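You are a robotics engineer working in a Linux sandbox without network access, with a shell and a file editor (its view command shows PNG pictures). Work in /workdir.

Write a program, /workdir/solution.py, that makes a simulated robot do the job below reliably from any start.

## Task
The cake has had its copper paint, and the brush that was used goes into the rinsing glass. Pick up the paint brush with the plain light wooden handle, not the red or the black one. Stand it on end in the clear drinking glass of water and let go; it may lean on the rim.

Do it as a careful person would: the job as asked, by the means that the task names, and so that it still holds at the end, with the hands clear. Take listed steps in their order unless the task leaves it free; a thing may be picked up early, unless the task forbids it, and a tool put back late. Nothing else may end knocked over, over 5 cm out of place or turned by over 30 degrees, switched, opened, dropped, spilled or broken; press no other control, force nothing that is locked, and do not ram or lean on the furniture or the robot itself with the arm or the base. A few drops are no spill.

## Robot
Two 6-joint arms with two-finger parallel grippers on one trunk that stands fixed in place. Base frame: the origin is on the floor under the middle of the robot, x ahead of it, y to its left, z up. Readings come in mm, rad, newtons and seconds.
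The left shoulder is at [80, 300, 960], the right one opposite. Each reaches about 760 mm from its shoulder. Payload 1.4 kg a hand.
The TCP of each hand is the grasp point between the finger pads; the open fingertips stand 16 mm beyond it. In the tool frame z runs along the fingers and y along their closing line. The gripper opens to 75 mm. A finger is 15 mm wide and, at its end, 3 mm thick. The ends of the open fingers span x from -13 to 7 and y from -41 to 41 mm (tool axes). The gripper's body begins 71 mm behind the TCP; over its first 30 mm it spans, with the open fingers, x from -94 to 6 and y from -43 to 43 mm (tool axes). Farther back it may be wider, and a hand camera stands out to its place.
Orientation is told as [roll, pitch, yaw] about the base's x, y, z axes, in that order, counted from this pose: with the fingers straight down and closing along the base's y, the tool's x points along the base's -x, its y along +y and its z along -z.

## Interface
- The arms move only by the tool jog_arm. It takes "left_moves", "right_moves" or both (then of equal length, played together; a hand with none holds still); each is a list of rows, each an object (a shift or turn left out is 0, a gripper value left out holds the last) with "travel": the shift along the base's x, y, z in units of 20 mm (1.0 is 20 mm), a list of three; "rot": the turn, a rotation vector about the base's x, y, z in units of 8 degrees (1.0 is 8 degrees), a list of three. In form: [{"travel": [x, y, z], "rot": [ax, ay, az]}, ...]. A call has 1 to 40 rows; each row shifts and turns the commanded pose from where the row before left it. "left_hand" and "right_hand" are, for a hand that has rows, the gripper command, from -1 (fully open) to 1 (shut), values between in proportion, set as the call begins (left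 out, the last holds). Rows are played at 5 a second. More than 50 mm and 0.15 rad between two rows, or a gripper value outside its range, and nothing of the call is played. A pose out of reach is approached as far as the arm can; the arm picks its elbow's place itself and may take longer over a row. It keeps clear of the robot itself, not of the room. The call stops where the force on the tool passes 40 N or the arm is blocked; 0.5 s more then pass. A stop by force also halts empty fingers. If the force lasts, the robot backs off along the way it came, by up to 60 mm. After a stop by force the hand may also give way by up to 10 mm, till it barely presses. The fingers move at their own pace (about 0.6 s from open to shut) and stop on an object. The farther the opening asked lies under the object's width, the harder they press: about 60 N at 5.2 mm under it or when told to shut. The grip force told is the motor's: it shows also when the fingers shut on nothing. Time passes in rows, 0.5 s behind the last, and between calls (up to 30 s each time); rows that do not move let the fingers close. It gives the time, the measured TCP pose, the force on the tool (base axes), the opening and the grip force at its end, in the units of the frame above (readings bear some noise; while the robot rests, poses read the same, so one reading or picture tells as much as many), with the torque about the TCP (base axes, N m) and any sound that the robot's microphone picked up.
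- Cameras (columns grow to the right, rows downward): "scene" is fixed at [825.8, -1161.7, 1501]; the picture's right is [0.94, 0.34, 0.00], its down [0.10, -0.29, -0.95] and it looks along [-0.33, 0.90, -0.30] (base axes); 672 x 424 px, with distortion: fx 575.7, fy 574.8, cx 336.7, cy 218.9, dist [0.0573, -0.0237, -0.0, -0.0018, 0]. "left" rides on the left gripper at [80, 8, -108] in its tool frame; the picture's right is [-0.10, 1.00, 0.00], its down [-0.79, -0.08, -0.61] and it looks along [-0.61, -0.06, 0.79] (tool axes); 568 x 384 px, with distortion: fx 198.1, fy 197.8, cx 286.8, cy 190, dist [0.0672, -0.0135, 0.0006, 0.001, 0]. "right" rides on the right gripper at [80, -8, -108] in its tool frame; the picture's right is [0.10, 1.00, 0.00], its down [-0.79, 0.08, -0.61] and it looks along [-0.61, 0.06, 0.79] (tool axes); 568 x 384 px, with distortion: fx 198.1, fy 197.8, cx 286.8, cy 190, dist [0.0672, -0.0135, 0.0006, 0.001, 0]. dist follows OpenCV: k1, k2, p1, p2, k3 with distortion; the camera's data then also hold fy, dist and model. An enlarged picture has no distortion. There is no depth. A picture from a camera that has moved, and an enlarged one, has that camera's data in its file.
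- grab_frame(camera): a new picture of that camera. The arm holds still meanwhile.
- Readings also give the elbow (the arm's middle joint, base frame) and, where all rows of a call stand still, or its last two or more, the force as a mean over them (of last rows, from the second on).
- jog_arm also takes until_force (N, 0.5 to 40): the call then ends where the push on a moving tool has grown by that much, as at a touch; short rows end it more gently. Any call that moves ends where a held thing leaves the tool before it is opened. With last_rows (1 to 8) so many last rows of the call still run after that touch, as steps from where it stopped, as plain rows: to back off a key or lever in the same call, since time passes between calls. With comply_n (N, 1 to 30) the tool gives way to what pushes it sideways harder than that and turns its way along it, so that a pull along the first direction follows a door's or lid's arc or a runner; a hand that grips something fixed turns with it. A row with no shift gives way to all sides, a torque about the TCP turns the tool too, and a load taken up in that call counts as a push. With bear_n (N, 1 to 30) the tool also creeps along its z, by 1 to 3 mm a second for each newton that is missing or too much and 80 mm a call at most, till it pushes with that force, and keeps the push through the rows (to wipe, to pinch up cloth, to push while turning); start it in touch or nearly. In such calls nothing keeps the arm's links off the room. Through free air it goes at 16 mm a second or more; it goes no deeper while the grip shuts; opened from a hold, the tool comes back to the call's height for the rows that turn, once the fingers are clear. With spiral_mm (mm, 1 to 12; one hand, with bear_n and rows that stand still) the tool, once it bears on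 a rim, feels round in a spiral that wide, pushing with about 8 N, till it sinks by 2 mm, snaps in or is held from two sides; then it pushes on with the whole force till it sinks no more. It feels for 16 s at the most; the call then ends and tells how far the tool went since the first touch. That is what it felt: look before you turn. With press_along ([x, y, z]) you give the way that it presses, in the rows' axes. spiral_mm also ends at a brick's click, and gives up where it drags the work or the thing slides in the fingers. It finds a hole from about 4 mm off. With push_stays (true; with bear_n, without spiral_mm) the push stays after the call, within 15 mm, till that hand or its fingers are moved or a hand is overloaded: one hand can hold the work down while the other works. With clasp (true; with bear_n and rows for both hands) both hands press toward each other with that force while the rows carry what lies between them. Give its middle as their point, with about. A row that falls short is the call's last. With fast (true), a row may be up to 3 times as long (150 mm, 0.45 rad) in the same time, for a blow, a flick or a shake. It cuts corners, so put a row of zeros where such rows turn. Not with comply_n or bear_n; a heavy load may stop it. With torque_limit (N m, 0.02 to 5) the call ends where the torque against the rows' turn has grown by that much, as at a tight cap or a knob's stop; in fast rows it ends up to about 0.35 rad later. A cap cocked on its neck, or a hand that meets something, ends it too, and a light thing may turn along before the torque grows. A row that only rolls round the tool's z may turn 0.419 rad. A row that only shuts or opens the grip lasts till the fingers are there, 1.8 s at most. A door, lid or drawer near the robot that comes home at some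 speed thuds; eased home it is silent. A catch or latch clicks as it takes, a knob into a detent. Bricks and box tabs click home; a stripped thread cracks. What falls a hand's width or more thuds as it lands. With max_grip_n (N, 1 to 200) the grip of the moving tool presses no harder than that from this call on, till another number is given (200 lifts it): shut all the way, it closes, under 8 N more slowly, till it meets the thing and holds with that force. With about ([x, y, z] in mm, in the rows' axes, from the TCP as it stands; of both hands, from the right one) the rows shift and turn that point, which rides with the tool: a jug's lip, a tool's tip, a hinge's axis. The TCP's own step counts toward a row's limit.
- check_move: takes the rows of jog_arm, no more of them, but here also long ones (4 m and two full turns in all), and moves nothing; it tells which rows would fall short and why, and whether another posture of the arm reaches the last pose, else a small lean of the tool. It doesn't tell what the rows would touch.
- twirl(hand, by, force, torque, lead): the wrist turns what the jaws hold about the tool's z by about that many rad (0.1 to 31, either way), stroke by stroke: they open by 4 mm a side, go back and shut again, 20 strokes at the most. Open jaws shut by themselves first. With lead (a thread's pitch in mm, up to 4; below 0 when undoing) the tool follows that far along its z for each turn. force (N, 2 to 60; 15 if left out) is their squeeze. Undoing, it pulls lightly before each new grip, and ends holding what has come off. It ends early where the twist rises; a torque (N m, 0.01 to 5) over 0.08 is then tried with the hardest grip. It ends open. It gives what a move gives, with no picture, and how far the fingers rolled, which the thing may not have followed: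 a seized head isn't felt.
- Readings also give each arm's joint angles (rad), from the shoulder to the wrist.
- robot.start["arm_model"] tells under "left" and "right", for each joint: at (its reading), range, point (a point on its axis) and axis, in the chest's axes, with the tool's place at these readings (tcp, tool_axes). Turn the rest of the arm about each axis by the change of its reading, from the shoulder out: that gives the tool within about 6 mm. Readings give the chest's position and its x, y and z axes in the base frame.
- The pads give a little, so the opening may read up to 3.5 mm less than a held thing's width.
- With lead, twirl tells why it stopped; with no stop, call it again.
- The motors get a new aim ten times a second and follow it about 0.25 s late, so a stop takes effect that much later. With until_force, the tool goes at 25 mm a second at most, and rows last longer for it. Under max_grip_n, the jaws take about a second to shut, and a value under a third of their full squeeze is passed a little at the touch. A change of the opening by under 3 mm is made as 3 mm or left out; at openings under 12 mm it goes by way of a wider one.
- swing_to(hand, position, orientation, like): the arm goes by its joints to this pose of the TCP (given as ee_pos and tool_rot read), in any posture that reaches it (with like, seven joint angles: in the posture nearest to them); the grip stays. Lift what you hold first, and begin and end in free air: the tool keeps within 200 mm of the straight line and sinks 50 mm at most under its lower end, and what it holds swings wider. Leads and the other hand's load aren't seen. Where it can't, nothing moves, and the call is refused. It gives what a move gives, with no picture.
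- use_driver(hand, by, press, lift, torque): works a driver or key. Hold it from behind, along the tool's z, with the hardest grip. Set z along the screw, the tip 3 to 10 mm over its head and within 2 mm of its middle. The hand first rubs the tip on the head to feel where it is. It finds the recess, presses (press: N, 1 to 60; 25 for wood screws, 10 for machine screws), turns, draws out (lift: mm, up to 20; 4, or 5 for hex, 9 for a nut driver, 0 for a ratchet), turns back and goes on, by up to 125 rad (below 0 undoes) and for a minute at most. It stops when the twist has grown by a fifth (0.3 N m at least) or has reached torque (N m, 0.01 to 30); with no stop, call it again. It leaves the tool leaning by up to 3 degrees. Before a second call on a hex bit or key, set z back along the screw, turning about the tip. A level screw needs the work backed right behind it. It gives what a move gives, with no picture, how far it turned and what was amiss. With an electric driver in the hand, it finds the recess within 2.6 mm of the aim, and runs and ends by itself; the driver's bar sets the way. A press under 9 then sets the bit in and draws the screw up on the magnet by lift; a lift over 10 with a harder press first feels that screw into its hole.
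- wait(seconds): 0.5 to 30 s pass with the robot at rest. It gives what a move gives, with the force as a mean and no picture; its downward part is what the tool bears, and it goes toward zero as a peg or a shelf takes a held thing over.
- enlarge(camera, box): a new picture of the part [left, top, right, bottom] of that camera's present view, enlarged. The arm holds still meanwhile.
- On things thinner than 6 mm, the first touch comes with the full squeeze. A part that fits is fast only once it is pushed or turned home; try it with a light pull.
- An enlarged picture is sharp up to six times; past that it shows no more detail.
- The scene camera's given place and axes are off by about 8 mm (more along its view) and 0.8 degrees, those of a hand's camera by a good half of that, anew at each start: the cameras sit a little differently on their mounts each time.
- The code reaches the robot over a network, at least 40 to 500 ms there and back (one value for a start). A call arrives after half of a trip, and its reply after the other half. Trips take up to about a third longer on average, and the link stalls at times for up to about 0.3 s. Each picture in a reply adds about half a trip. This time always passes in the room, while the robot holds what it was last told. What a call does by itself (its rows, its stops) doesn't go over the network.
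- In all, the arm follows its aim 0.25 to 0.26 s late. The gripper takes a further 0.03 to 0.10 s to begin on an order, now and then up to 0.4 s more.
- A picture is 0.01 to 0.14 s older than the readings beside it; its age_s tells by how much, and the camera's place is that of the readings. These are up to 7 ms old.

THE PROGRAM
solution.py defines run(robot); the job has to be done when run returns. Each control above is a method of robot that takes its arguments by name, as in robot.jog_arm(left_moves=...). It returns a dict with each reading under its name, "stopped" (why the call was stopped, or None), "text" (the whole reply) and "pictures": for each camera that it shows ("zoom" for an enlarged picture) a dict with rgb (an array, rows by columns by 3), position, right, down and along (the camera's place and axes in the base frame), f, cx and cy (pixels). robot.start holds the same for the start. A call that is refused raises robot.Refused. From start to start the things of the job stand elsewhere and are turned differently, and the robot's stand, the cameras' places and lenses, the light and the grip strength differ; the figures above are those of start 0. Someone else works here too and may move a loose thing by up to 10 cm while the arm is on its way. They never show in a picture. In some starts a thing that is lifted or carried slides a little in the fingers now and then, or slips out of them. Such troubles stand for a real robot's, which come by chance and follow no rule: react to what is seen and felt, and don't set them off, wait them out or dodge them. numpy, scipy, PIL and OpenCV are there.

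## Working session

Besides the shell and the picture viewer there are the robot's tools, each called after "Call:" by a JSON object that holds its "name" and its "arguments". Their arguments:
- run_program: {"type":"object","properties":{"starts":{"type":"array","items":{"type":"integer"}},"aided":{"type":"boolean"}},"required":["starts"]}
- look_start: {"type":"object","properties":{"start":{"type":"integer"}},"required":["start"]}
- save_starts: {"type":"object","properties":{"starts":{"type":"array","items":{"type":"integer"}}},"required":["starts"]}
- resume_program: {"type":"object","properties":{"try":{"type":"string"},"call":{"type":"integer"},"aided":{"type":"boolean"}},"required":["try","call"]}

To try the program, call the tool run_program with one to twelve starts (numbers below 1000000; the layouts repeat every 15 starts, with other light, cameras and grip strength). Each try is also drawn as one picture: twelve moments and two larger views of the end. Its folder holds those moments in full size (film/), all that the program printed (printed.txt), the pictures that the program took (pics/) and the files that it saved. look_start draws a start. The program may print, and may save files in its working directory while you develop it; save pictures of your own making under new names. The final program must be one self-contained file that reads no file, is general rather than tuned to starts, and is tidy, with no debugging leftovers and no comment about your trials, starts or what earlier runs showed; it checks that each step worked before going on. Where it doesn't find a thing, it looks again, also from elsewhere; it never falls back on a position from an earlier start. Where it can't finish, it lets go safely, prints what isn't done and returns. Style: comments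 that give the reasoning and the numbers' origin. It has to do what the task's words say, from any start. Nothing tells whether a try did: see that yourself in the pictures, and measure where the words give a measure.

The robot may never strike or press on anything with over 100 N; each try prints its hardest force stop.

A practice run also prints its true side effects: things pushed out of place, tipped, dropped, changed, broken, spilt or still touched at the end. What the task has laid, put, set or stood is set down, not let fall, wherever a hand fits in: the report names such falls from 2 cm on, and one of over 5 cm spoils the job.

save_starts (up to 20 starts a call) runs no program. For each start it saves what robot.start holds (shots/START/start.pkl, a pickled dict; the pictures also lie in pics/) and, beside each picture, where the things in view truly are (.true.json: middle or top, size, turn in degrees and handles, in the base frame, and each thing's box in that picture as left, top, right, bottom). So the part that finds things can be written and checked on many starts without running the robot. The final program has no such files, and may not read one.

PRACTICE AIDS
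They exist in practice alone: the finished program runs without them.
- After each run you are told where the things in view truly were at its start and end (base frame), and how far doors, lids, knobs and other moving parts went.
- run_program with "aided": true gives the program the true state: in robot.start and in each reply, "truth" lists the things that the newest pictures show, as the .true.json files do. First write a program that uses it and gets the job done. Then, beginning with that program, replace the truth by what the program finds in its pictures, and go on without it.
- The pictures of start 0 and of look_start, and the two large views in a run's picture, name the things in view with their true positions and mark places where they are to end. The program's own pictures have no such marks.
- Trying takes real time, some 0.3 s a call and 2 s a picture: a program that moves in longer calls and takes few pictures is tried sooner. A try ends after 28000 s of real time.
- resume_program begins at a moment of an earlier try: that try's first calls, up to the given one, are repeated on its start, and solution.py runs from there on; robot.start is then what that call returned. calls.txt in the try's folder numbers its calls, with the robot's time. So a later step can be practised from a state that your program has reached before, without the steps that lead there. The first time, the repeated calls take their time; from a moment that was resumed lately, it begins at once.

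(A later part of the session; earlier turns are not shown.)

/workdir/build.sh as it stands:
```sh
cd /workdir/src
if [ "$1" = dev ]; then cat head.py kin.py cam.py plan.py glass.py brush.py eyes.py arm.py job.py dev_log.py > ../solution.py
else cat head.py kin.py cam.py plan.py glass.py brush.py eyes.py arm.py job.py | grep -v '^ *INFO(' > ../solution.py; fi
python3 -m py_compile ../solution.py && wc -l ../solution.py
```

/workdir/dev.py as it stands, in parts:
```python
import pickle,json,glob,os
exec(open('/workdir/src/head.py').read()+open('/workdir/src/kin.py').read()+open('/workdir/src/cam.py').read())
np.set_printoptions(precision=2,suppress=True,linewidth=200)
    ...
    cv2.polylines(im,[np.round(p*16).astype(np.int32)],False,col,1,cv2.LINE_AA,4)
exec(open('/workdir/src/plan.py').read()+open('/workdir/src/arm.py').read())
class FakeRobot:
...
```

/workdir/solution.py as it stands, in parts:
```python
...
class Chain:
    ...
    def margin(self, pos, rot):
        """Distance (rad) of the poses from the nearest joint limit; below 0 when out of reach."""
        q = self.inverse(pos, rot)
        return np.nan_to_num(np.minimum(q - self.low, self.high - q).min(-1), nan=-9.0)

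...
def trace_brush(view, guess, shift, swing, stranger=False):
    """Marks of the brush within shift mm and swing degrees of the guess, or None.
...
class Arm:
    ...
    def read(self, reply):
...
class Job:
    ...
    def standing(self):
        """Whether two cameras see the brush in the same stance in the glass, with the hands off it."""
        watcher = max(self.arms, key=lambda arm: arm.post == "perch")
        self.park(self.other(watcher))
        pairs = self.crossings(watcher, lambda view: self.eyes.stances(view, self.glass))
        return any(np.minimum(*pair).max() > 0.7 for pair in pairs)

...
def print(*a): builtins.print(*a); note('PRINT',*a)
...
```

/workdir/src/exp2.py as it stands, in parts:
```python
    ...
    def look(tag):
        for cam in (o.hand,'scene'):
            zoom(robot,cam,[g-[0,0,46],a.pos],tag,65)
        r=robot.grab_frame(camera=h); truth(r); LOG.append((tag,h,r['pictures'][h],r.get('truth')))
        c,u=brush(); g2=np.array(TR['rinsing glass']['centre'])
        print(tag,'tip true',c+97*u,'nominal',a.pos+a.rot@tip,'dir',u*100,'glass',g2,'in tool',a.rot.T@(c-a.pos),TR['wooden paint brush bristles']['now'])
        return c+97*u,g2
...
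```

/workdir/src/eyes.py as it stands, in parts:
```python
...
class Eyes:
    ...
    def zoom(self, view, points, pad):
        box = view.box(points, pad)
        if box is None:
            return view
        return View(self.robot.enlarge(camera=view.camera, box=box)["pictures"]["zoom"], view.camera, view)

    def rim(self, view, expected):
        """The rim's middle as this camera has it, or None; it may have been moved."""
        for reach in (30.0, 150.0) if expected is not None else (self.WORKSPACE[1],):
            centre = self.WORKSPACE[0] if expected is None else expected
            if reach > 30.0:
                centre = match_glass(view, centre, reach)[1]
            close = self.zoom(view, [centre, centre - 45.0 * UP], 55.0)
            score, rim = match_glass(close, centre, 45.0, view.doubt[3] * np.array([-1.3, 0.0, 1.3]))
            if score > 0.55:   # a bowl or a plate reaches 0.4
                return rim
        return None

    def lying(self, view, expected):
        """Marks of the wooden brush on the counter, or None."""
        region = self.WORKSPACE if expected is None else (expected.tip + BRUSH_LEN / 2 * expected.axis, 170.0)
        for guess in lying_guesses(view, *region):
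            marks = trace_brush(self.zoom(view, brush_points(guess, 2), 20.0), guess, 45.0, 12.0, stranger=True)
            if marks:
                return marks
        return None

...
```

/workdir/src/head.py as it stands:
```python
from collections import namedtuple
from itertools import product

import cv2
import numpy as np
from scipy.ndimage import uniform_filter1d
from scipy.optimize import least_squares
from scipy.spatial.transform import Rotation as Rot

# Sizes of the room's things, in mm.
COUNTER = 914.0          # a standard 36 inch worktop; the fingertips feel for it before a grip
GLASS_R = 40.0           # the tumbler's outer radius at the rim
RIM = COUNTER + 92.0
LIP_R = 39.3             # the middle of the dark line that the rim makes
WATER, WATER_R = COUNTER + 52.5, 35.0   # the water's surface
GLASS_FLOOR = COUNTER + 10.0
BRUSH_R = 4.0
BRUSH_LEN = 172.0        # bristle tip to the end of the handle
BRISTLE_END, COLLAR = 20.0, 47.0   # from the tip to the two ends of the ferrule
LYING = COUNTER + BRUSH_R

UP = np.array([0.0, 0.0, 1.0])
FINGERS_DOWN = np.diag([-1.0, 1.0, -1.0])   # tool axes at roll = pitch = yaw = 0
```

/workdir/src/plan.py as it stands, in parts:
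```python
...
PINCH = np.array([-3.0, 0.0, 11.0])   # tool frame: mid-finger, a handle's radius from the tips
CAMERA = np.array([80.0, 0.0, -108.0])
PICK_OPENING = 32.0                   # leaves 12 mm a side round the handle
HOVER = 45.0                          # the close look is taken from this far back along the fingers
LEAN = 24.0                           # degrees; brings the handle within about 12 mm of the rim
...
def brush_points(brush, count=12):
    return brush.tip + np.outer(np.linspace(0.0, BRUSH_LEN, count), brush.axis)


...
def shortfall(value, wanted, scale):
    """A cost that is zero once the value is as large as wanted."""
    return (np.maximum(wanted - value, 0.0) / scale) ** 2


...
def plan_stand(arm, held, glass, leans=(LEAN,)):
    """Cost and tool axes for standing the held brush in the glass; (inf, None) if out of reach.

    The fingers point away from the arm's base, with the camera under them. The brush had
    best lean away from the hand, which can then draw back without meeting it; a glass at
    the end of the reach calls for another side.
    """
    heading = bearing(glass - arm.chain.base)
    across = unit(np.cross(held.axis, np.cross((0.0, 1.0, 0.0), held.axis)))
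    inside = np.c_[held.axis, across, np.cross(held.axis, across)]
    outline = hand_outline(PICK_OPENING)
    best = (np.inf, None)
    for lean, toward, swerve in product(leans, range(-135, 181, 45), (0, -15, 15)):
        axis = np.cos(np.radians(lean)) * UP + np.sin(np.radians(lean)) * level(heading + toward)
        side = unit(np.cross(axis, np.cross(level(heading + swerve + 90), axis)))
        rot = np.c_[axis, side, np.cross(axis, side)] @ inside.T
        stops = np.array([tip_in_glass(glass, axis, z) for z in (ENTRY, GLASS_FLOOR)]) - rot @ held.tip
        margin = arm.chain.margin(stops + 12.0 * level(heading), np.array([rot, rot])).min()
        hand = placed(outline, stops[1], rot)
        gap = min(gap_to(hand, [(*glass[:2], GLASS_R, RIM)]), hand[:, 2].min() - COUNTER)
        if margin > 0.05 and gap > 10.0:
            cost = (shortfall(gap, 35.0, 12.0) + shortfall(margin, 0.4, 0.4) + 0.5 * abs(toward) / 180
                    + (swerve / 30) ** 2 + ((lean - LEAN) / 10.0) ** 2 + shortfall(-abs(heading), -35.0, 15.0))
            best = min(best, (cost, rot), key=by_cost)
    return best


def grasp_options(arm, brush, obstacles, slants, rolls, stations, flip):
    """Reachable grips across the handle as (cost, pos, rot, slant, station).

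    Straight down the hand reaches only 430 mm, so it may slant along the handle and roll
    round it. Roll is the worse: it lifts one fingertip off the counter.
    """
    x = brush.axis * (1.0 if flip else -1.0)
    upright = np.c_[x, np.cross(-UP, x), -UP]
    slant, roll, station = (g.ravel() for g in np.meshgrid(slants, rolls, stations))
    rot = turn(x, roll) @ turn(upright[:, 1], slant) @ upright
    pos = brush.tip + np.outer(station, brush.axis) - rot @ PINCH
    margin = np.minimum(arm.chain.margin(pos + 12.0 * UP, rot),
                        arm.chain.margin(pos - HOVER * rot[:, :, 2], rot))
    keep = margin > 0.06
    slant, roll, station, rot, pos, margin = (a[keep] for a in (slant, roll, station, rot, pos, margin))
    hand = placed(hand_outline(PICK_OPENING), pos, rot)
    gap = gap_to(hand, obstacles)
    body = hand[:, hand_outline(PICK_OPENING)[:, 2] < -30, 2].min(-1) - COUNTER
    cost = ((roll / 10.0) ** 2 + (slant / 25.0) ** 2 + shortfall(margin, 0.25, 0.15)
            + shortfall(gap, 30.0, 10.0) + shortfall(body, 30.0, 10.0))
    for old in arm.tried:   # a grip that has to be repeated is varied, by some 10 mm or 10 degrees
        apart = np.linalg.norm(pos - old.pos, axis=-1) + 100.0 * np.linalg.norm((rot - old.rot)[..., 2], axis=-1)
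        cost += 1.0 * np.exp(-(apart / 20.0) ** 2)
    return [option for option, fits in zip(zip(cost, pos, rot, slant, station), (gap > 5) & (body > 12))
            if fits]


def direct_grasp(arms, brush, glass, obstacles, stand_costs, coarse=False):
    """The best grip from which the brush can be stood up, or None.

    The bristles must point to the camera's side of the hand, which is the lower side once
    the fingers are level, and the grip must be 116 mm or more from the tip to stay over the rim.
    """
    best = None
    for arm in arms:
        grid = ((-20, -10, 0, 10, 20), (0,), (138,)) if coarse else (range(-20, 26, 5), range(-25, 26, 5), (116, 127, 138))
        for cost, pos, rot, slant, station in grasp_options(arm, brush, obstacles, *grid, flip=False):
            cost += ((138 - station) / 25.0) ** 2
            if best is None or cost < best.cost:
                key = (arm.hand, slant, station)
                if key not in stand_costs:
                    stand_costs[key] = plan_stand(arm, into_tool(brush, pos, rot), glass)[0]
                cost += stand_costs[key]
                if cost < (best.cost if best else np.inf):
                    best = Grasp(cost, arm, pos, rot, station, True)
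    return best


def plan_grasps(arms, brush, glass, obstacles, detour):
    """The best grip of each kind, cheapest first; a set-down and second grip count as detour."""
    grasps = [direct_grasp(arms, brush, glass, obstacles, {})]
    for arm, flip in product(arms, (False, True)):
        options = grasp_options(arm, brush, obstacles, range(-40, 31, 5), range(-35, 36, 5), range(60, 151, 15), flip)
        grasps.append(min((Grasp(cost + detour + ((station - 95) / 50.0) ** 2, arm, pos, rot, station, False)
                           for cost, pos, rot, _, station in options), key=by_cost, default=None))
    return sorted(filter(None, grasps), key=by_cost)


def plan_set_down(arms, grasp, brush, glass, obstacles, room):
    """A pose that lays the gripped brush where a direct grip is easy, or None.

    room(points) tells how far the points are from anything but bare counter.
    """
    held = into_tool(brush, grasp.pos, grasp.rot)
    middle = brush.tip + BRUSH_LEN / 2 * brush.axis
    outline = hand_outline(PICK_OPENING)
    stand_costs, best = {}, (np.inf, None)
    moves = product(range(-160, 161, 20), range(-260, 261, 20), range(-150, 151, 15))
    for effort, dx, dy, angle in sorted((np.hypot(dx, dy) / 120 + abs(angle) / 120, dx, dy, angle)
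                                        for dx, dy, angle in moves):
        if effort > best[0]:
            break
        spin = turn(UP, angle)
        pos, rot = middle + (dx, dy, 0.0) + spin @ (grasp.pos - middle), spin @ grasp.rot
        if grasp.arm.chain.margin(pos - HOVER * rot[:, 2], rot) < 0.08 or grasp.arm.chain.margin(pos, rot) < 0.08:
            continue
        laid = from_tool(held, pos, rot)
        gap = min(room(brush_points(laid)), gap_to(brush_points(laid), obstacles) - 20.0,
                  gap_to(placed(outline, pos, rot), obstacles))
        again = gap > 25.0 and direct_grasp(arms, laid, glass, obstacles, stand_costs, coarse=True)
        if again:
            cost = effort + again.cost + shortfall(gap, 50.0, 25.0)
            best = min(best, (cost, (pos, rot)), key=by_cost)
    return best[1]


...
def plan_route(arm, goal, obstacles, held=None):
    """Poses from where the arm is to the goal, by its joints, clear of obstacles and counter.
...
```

```bash
cd /workdir && cat src/job.py; cat src/dev_log.py; cat summ.sh
```

```text
# ---------------------------------------------------------------- the job

# Where the free hands wait and look over the counter: x, y to the hand's own side, z,
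# heading inward, and pitch. The later ones serve when the first doesn't show everything.
LOOKOUTS = ((340.0, 290.0, 1135.0, 42.0, 40.0), (340.0, 220.0, 1160.0, 5.0, 38.0),
            (440.0, 370.0, 1110.0, 45.0, 50.0))
SLIM = 14.0   # opening of a free hand: nearly shut fingers hide the least from its camera


class Job:
    def __init__(self, robot):
        self.robot = robot
        self.arms = [Arm(robot, "left"), Arm(robot, "right")]
        self.eyes = Eyes(robot)
        self.glass = None     # the middle of its rim
        self.grasp = None     # the grip under way, from the approach till the hand is clear again
        self.held = None      # the brush in the tool's frame, while it is in the fingers
        self.at_glass = False   # whether the brush may be in the glass
        self.detours = 0

    @property
    def obstacles(self):
        if self.glass is None:
            return []
        # A brush that leans in the glass ends 80 mm from its axis and 60 mm over the rim.
        return [(*self.glass[:2], *((80.0, RIM + 60.0) if self.at_glass else (GLASS_R, RIM)))]

    def other(self, arm):
        return self.arms[1] if arm is self.arms[0] else self.arms[0]

    def travel(self, arm, pos, rot, opening=None):
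        """Through free air; without an opening the hand is carrying the brush."""
        held = self.held if opening is None else None
        neighbour = self.other(arm).pos
        route = plan_route(arm, (pos, rot), self.obstacles + [(*neighbour[:2], 60.0, neighbour[2] + 100.0)], held)
        arm.follow(route, 18.0 if held else 26.0, opening)

    def park(self, arm, lookout=LOOKOUTS[0]):
        x, y, z, heading, pitch = lookout
        if arm.pos[2] < COUNTER + 40.0:   # a hand may begin below the counter's edge
            arm.go(np.r_[arm.pos[:2], COUNTER + 60.0], speed=20.0)
        if arm.post != lookout:
            self.travel(arm, np.array([x, arm.side * y, z]), tool_axes(-arm.side * heading, pitch), SLIM)
            arm.post = lookout

    def survey(self):
        """Find the glass and the lying brush; returns the brush and the room on the counter."""
        sightings = []
        for lookout in LOOKOUTS:
            for arm in self.arms:
                self.park(arm, lookout)
            fresh, glass, brush = self.eyes.survey(("scene", "right", "left"), self.glass)
            sightings = fresh + [old for old in sightings if old.view.camera != "scene"]
            if glass is not None:
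                self.glass = glass
            rims = sum(sighting.rim is not None for sighting in sightings)
            traces = sum(sighting.marks is not None for sighting in sightings)
            # One camera alone misjudges distance by centimetres; that has to do only at the last.
            if brush and rims and traces >= (1 if lookout is LOOKOUTS[-1] else 2):
                scene = locate(sightings, glass, brush, lying=True)
                if scene:
                    self.glass = scene.glass
                    for arm in self.arms:
                        self.park(arm)
                    return scene.brush, bare_counter(sightings, scene)
                sightings = []
        raise Setback("can't see both the glass and the wooden brush on the counter")

    def glances(self, watcher):
        """Views of the glass: the scene camera's, then the free hand's from one perch after another."""
        busy = self.other(watcher)
        crowd = np.vstack([placed(hand_outline(PICK_OPENING), busy.pos, busy.rot),
                           np.linspace(busy.elbow, busy.pos + busy.rot @ busy.chain.wrist, 8)])
        if self.held:   # that hand is going to move on, till the tip is over the glass
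            tip = from_tool(self.held, busy.pos, busy.rot).tip
            crowd = np.vstack([crowd, crowd + (self.glass - tip) * (1.0, 1.0, 0.0)])
        taken = []
        for camera in ["scene"] + 4 * [watcher.hand]:
            if camera != "scene" and (len(taken) > 1 or watcher.post != "perch"):
                perch = plan_perch(watcher, self.glass, crowd, taken)
                if perch is None:
                    return
                self.travel(watcher, *perch, SLIM)
                watcher.post = "perch"
            view = self.eyes.grab(camera)
            taken.append(view.position)
            yield view

    def crossings(self, watcher, see):
        """Pairs of what see(view) finds at the glass, from sight lines that cross at a useful angle."""
        earlier = []
        for view in self.glances(watcher):
            found = see(view)
            if found is not None:
                yield from ((found, old) for place, old in earlier
                            if spread([view.position, place], self.glass) > 20.0)
                earlier.insert(0, (view.position, found))

    def feel_down(self, arm, deepest):
        """Lower the fingertips till they bear on the counter.

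        Joint friction swamps the force reading, but the arm is a soft spring: in touch, the
        command goes on down and the tool stays.
        """
        heights = [arm.pos[2]]
        while arm.pos[2] > deepest:
            arm.play([(arm.pos - step * UP, arm.rot) for step in (2.0, 4.0)])
            heights.append(arm.pos[2])
            if len(heights) > 2 and heights[-3] - heights[-1] < 2.5 or arm.force[2] > 18.0:
                return

    def check_grip(self, arm):
        if not 2.5 < arm.opening < 12.0:   # the handle is 7 to 9 mm thick, and the pads give
            raise Setback("the brush isn't in the fingers")

    def pick(self, grasp, brush):
        """Take the brush, steering by the hand's own camera on the way down."""
        arm, pos, rot = grasp.arm, grasp.pos, grasp.rot
        arm.tried.append(grasp)
        self.travel(arm, pos - HOVER * rot[:, 2], rot, PICK_OPENING)
        self.grasp = grasp
        for height, tolerance in ((18.0, 35.0), (12.0, 12.0)):
            seen = self.eyes.below(arm.hand, brush)
            if seen is None:
                raise Setback("the brush isn't under the hand")
            spin = turn(UP, bearing(seen.axis) - bearing(brush.axis))
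            planned, pos, rot = pos, seen.tip + spin @ (pos - brush.tip), spin @ rot
            if np.linalg.norm(pos - planned) > tolerance:
                raise Setback("the brush has been moved")
            arm.go(pos + height * UP, rot)
            brush = seen
        if abs((arm.pos - pos) @ rot[:, 1] - (arm.pos - pos)[2] * rot[2, 1]) > 8.0:
            raise Setback("the hand can't get over the brush")
        self.feel_down(arm, pos[2] - 12.0)
        arm.grip(16.0)
        arm.shift(-2.0 * UP)   # tilted fingers rise as they close
        arm.grip(0.0)
        self.check_grip(arm)
        self.grasp, self.held = grasp._replace(pos=pos, rot=rot), into_tool(brush, pos, rot)
        arm.go(pos + 15.0 * UP, speed=8.0)
        arm.go(pos - HOVER * rot[:, 2])
        self.check_grip(arm)

    def set_down(self, arm, pos, rot):
        self.travel(arm, pos - HOVER * rot[:, 2], rot)
        self.check_grip(arm)
        arm.go(pos + 12.0 * UP)
        self.feel_down(arm, pos[2] - 10.0)
        self.release(arm)

    def release(self, arm, back=HOVER):
        """Open the fingers and draw them back off the brush."""
        arm.grip(PICK_OPENING)
        self.held = None
        arm.shift(8.0 * UP - 8.0 * arm.rot[:, 2])
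        arm.shift(0.2 * back * UP - back * arm.rot[:, 2])
        self.grasp = None

    def measure_grip(self, arm):
        """See how the brush sits in the fingers now, and where the glass is against it."""
        self.check_grip(arm)
        brush = from_tool(self.held, arm.pos, arm.rot)
        for pair in self.crossings(self.other(arm), lambda view: self.eyes.carried(view, self.glass, brush)):
            scene = locate(pair, self.glass, brush, pinch=arm.pos + arm.rot @ PINCH)
            if scene:
                self.glass, self.held = scene.glass, into_tool(scene.brush, arm.pos, arm.rot)
                arm.rest()
                self.check_grip(arm)
                return scene.brush
        raise Setback("can't see the held brush together with the glass")

    def stand(self, arm):
        """Carry the brush to the glass and lower it in, bristles first, looking at each stage."""
        def attitude():
            rot = plan_stand(arm, self.held, self.glass, (LEAN, LEAN - 9.0, LEAN - 18.0))[1]
            if rot is None:
                raise Setback("the glass is out of reach with the brush held like this")
            return rot

        def lead(z, rot, speed=12.0):
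            """Bring the tip to its place at height z."""
            arm.go(tip_in_glass(self.glass, rot @ self.held.axis, z) - rot @ self.held.tip, rot, speed)

        # The first look is taken well short of the glass, since the brush may have turned in the grip.
        rot = attitude()
        short = np.r_[self.glass[:2], ENTRY + 30.0] - 100.0 * level(bearing(self.glass - arm.chain.base))
        self.travel(arm, short - rot @ self.held.tip, rot)
        self.measure_grip(arm)
        self.at_glass = True
        for _ in range(4):
            lead(ENTRY, attitude())
            brush = self.measure_grip(arm)
            if off_middle(brush, self.glass) > 22.0 or brush.axis[2] < 0.8:
                continue
            lead(RIM - 25.0, arm.rot)
            brush = self.measure_grip(arm)
            if off_middle(brush, self.glass) < 30.0 and brush.axis[2] > 0.8:
                lead(GLASS_FLOOR, arm.rot, speed=8.0)
                self.check_grip(arm)
                self.release(arm, 70.0)   # the handle's end may tip over toward the hand
                return
            arm.shift((ENTRY - brush.tip[2]) * UP)
        raise Setback("the brush won't line up with the glass")

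    def standing(self):
        """Whether two cameras see the brush in the same stance in the glass, with the hands off it."""
        watcher = max(self.arms, key=lambda arm: arm.post == "perch")
        self.park(self.other(watcher))
        pairs = self.crossings(watcher, lambda view: self.eyes.stances(view, self.glass))
        return any(np.minimum(*pair).max() > 0.7 for pair in pairs)

    def attempt(self):
        """One grip: stand the brush in the glass, or lay it where that becomes possible."""
        brush, room = self.survey()
        self.at_glass = False
        for grasp in plan_grasps(self.arms, brush, self.glass, self.obstacles, 4.0 + 4.0 * self.detours):
            if grasp.direct:
                self.pick(grasp, brush)
                return self.stand(grasp.arm)
            pose = plan_set_down(self.arms, grasp, brush, self.glass, self.obstacles, room)
            if pose:
                self.pick(grasp, brush)
                self.detours += 1
                return self.set_down(grasp.arm, *pose)
        raise Setback("no grip reaches the brush")

    def free_hands(self):
        """Lay a brush that is still held back where it was taken, and draw the hand clear."""
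        if self.grasp is None:
            return
        arm = self.grasp.arm
        try:
            arm.rest()
            if self.held and 2.5 < arm.opening < 12.0:
                tip = from_tool(self.held, arm.pos, arm.rot).tip
                if np.linalg.norm((tip - self.glass)[:2]) < 2.0 * GLASS_R:
                    arm.shift(max(ENTRY + 15.0 - tip[2], 0.0) * UP)
                self.at_glass = False
                self.set_down(arm, self.grasp.pos, self.grasp.rot)
        except Setback as trouble:
            print(f"While laying the brush back: {trouble}")
        if self.grasp:
            self.release(arm)

    def run(self):
        """Each round begins with free hands and a look at what the last one has left."""
        for rounds_left in range(10, -1, -1):
            try:
                self.free_hands()
                if self.at_glass and self.standing():
                    return True
                if rounds_left:
                    self.attempt()
            except (Setback, self.robot.Refused) as trouble:
                print(f"Starting over: {trouble}")
        return False


def off_middle(brush, glass):
    """How far the tip is from the glass's axis."""
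    return np.linalg.norm((brush.tip - glass)[:2])


def run(robot):
    job = Job(robot)
    done = job.run()
    for arm in job.arms:
        try:
            job.park(arm)
        except (Setback, robot.Refused) as trouble:
            print(f"The {arm.hand} hand isn't drawn back all the way: {trouble}")
    print("The wooden brush stands in the glass." if done else
          "Not done: the wooden brush isn't seen standing in the glass.")


import pickle, builtins, time, traceback
np.set_printoptions(precision=0, suppress=True, linewidth=200)
LOG=[]; TR={}; LAST={}; NOTES=open('notes.txt','w')
def note(*a): builtins.print(*a,file=NOTES,flush=True)
def print(*a): builtins.print(*a); note('PRINT',*a)
def INFO(**k): LAST.update(k)
def brush_of(T):
    b=T.get('wooden paint brush')
    if b is None: return None
    c=np.array(b['centre']); br=T.get('wooden paint brush bristles')
    if br: u=unit(np.array(br['pivot'])-c)
    else:
        h=b['foot_top_z'][1]-b['foot_top_z'][0]; e=np.radians(np.arange(0,88,.2)); e=e[np.argmin(np.abs(150*np.sin(e)+6.5*np.cos(e)-h))] if h>11 else 0
        u=level(b['yaw'])*np.cos(e)-UP*np.sin(e)
    return Brush(c+97*u,-u)
class Spy:
    def __init__(s,robot): s.r=robot; s.start=robot.start; s.Refused=robot.Refused; s.t=0
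    def __getattr__(s,name):
        def call(**k):
            r=getattr(s.r,name)(**k)
            if any(x['name']=='wooden paint brush' for x in r.get('truth') or []): TR.pop('wooden paint brush bristles',None)
            for x in r.get('truth') or []: TR[x['name']]=x
            for cam,p in (r.get('pictures') or {}).items():
                p=dict(p); p['rgb']=cv2.imencode('.png',np.asarray(p['rgb']))[1]
                LOG.append((name,k.get('camera'),p,dict(TR))); note(f'  pic{len(LOG)-1}',name,k)
            if name=='jog_arm':
                h='left' if 'left_moves' in k else 'right'
                note('      jog',h[0],len(k[h+'_moves']),r['t'],np.array(r[h+'_ee_pos']),'F',np.array(r[h+'_contact_force']),r[h+'_opening'],r['stopped'] or '')
            return r
        return call
def wrap(name,after):
    f=globals()[name]
    def g(*a,**k):
        LAST.clear(); t=time.process_time(); r=f(*a,**k); after(r,*a,**k)
        if time.process_time()-t>1.5: note('   slow',name,round(time.process_time()-t,1))
        return r
    globals()[name]=g
def a_glass(r,view,centre,reach,*a): note('    GLASS',view.camera,reach,'%.2f'%r[0],r[1]); LOG.append(('glass',view.camera,(centre,reach,r),None))
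def a_trace(r,view,guess,*a,**k):
    note('    TRACE',view.camera,''.join('-P'[int(m.pinned)] for m in r) if r else 'NONE',{k:(round(float(v),2) if np.ndim(v)==0 else v) for k,v in LAST.items()}); LOG.append(('trace',view.camera,(tuple(guess),a,k,r and [tuple(m) for m in r]),None))
def a_loc(r,S,*a,**k):
    t=''
    if r and TR:
        b=brush_of(TR); g=np.r_[TR['rinsing glass']['centre'][:2],RIM]
        t=f"ERR glass {r.glass-g} rel {(r.brush.tip-r.glass)-(b.tip-g)} {np.degrees(np.arccos(min(1,r.brush.axis@b.axis))):.0f}deg"
    note('  LOCATE',[s.view.camera for s in S],'chi %.0f'%LAST['chi'],*((r.glass,'tip-glass',r.brush.tip-r.glass,r.brush.axis*100) if r else ('NONE',)),t)
def a_grasp(g,arms,brush,*a): note('GRASP',*((g.arm.hand,'%.1f'%g.cost,g.direct,g.station,into_tool(brush,g.pos,g.rot).axis*100,'roll %.0f'%np.degrees(g.rot[2,1])) if g else (None,)))
wrap('match_glass',a_glass); wrap('trace_brush',a_trace); wrap('locate',a_loc); wrap('plan_grasps',lambda r,*a:a_grasp(r[0] if r else None,*a))
wrap('plan_set_down',lambda r,*a:note('SETDOWN',r and r[0])); wrap('plan_perch',lambda r,*a:note('  PERCH',r and (r[0],r[1][:,2]*100)))
wrap('on_counter',lambda r,*a:note('    on_counter',r.tip,'%.0f'%bearing(r.axis)))
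_run=run
def run(robot):
    try: _run(Spy(robot))
    except Exception: note(traceback.format_exc()); raise
    finally: pickle.dump(LOG,open('log2.pkl','wb'))
wrap('stance_fits',lambda r,v,*a:note('    STANCE',v.camera,'%.2f'%r.max()))
_release=Job.release
def release(self,arm,*a):
    if a:
        self.robot.grab_frame(camera='scene'); b=brush_of(TR) if TR else None
        if b: g=np.r_[TR['rinsing glass']['centre'][:2],RIM]; note('RELEASE tip',b.tip-g+(0,0,RIM-GLASS_FLOOR),'lean %.0f'%np.degrees(np.arccos(b.axis[2])),'at rim %.0f'%np.linalg.norm((b.tip+b.axis*(RIM-b.tip[2])/b.axis[2]-g)[:2]))
    _release(self,arm,*a)
Job.release=release
for d in /workdir/runs/$1*; do echo "== $(basename $d)"; grep -E "${2:-LOCATE|GRASP|PRINT|SETDOWN|NONE|Error|slow|stopped}" $d/notes.txt | cut -c1-${3:-170}; done
```

```bash
cd /workdir && python3 - <<'EOF'
import re
def sub(path, old, new):
    s = open(path).read()
    assert s.count(old) == 1, (path, old, s.count(old))
    open(path, 'w').write(s.replace(old, new))

sub('src/head.py', 'from collections import namedtuple\n', '''"""Stand the wooden-handled paint brush in the rinsing glass, bristles down.

1. All three cameras look for the glass (a thin dark rim over a disc of water) and for the
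   brush (a line of copper bristles, bare ferrule and light wood; red and black don't count).
2. One hand takes the brush near the handle's end. Where it lies so that no grip could then
   stand it up, it is first laid down again the right way round.
3. The arms and cameras are off by more than the glass allows, but a camera's error shifts
   glass and brush alike. So the free hand and the scene camera watch both together, and the
   tip is steered by that, stage by stage, down to the glass's floor.
4. The hand lets go and draws back, and two cameras must see the brush standing.

A step that fails raises Setback: the hands are freed and the job starts over with a new look.
Lengths are in mm, in the base frame; angles are in degrees unless marked rad.
"""

from collections import namedtuple
''')
sub('src/head.py', "# Sizes of the room's things, in mm.\n", "# Sizes of the things, as measured on them. Where they stand is found in the pictures.\n")
sub('src/head.py', 'RIM = COUNTER + 92.0\n', "RIM = COUNTER + 92.0     # the tumbler's height\n")
sub('src/head.py', 'GLASS_FLOOR = COUNTER + 10.0\n', "GLASS_FLOOR = COUNTER + 10.0            # on top of its thick bottom\n")
sub('src/head.py', 'BRUSH_R = 4.0\n', "BRUSH_R = 4.0            # of the handle\n")
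sub('src/head.py', 'LYING = COUNTER + BRUSH_R\n', "LYING = COUNTER + BRUSH_R          # height of a lying brush's axis\n")

sub('src/plan.py', 'cost += 1.0 * np.exp(', 'cost += np.exp(')
sub('src/plan.py', 'CAMERA = np.array([80.0, 0.0, -108.0])\n', "CAMERA = np.array([80.0, 0.0, -108.0])   # tool frame, by the data sheet\n")
sub('src/plan.py', '''    best = None
    for arm in arms:
        grid = ((-20, -10, 0, 10, 20), (0,), (138,)) if coarse else (range(-20, 26, 5), range(-25, 26, 5), (116, 127, 138))
''', '''    best = None
    grid = ((range(-20, 21, 10), (0,), (138,)) if coarse else
            (range(-20, 26, 5), range(-25, 26, 5), (116, 127, 138)))   # slants, rolls, stations
    for arm in arms:
''')
sub('src/eyes.py', '# a bowl or a plate reaches 0.4', '# a rim alone gives 0.5 at most, so the water has to show too')
EOF
sh build.sh; awk 'length>110{print FILENAME": "FNR": "length}' src/{head,kin,cam,plan,glass,brush,eyes,arm,job}.py; python3 -m pyflakes solution.py 2>&1 | head; grep -n -i -E "INFO|truth|open\(|pickle|trial|earlier" solution.py
```

```text
1193 ../solution.py
src/plan.py: 98: 111
src/plan.py: 124: 113
src/plan.py: 156: 118
src/plan.py: 178: 114
src/eyes.py: 105: 112
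src/job.py: 37: 114
python3.13: No module named pyflakes
1011:        earlier = []
1015:                yield from ((found, old) for place, old in earlier
1017:                earlier.insert(0, (view.position, found))
```

```bash
cd /workdir && python3 - <<'EOF'
def sub(path, old, new):
    s = open(path).read()
    assert s.count(old) == 1, (path, old, s.count(old))
    open(path, 'w').write(s.replace(old, new))
sub('src/plan.py', '''                    + (swerve / 30) ** 2 + ((lean - LEAN) / 10.0) ** 2 + shortfall(-abs(heading), -35.0, 15.0))
''', '''                    + (swerve / 30) ** 2 + ((lean - LEAN) / 10.0) ** 2
                    + shortfall(-abs(heading), -35.0, 15.0))
''')
sub('src/plan.py', '''        apart = np.linalg.norm(pos - old.pos, axis=-1) + 100.0 * np.linalg.norm((rot - old.rot)[..., 2], axis=-1)
''', '''        apart = (np.linalg.norm(pos - old.pos, axis=-1)
                 + 100.0 * np.linalg.norm((rot - old.rot)[..., 2], axis=-1))
''')
sub('src/plan.py', '''    for arm, flip in product(arms, (False, True)):
        options = grasp_options(arm, brush, obstacles, range(-40, 31, 5), range(-35, 36, 5), range(60, 151, 15), flip)
''', '''    grid = (range(-40, 31, 5), range(-35, 36, 5), range(60, 151, 15))   # slants, rolls, stations
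    for arm, flip in product(arms, (False, True)):
        options = grasp_options(arm, brush, obstacles, *grid, flip)
''')
sub('src/plan.py', '''        if grasp.arm.chain.margin(pos - HOVER * rot[:, 2], rot) < 0.08 or grasp.arm.chain.margin(pos, rot) < 0.08:
''', '''        if any(grasp.arm.chain.margin(pos - back * rot[:, 2], rot) < 0.08 for back in (HOVER, 0.0)):
''')
sub('src/eyes.py', '''            marks = trace_brush(self.zoom(view, brush_points(guess, 2), 20.0), guess, 45.0, 12.0, stranger=True)
''', '''            close = self.zoom(view, brush_points(guess, 2), 20.0)
            marks = trace_brush(close, guess, 45.0, 12.0, stranger=True)
''')
sub('src/job.py', '''        route = plan_route(arm, (pos, rot), self.obstacles + [(*neighbour[:2], 60.0, neighbour[2] + 100.0)], held)
''', '''        obstacles = self.obstacles + [(*neighbour[:2], 60.0, neighbour[2] + 100.0)]
        route = plan_route(arm, (pos, rot), obstacles, held)
''')
EOF
sh build.sh; python3 - <<'EOF'
import ast,re
src=open('/workdir/solution.py').read()
t=ast.parse(src)
names=set()
for n in ast.walk(t):
    if isinstance(n,(ast.FunctionDef,ast.ClassDef)): names.add(n.name)
    if isinstance(n,ast.alias): names.add(n.asname or n.name)
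for n in t.body:
    if isinstance(n,ast.Assign):
        for x in ast.walk(n):
            if isinstance(x,ast.Name) and isinstance(x.ctx,ast.Store): names.add(x.id)
for nm in sorted(names):
    if len(re.findall(r'\b'+nm+r'\b',src))<2: print('unused',nm)
for f in ast.walk(t):
    if isinstance(f,ast.FunctionDef):
        used={x.id for x in ast.walk(f) if isinstance(x,ast.Name) and isinstance(x.ctx,ast.Load)}
        for a in f.args.args:
            if a.arg not in used and a.arg!='self': print('arg',f.name,a.arg)
        for x in ast.walk(f):
            if isinstance(x,ast.Name) and isinstance(x.ctx,ast.Store) and x.id not in used and x.id!='_': print('var',f.name,x.id)
print(max(len(l) for l in src.splitlines()))
EOF
```

```text
1198 ../solution.py
110
```

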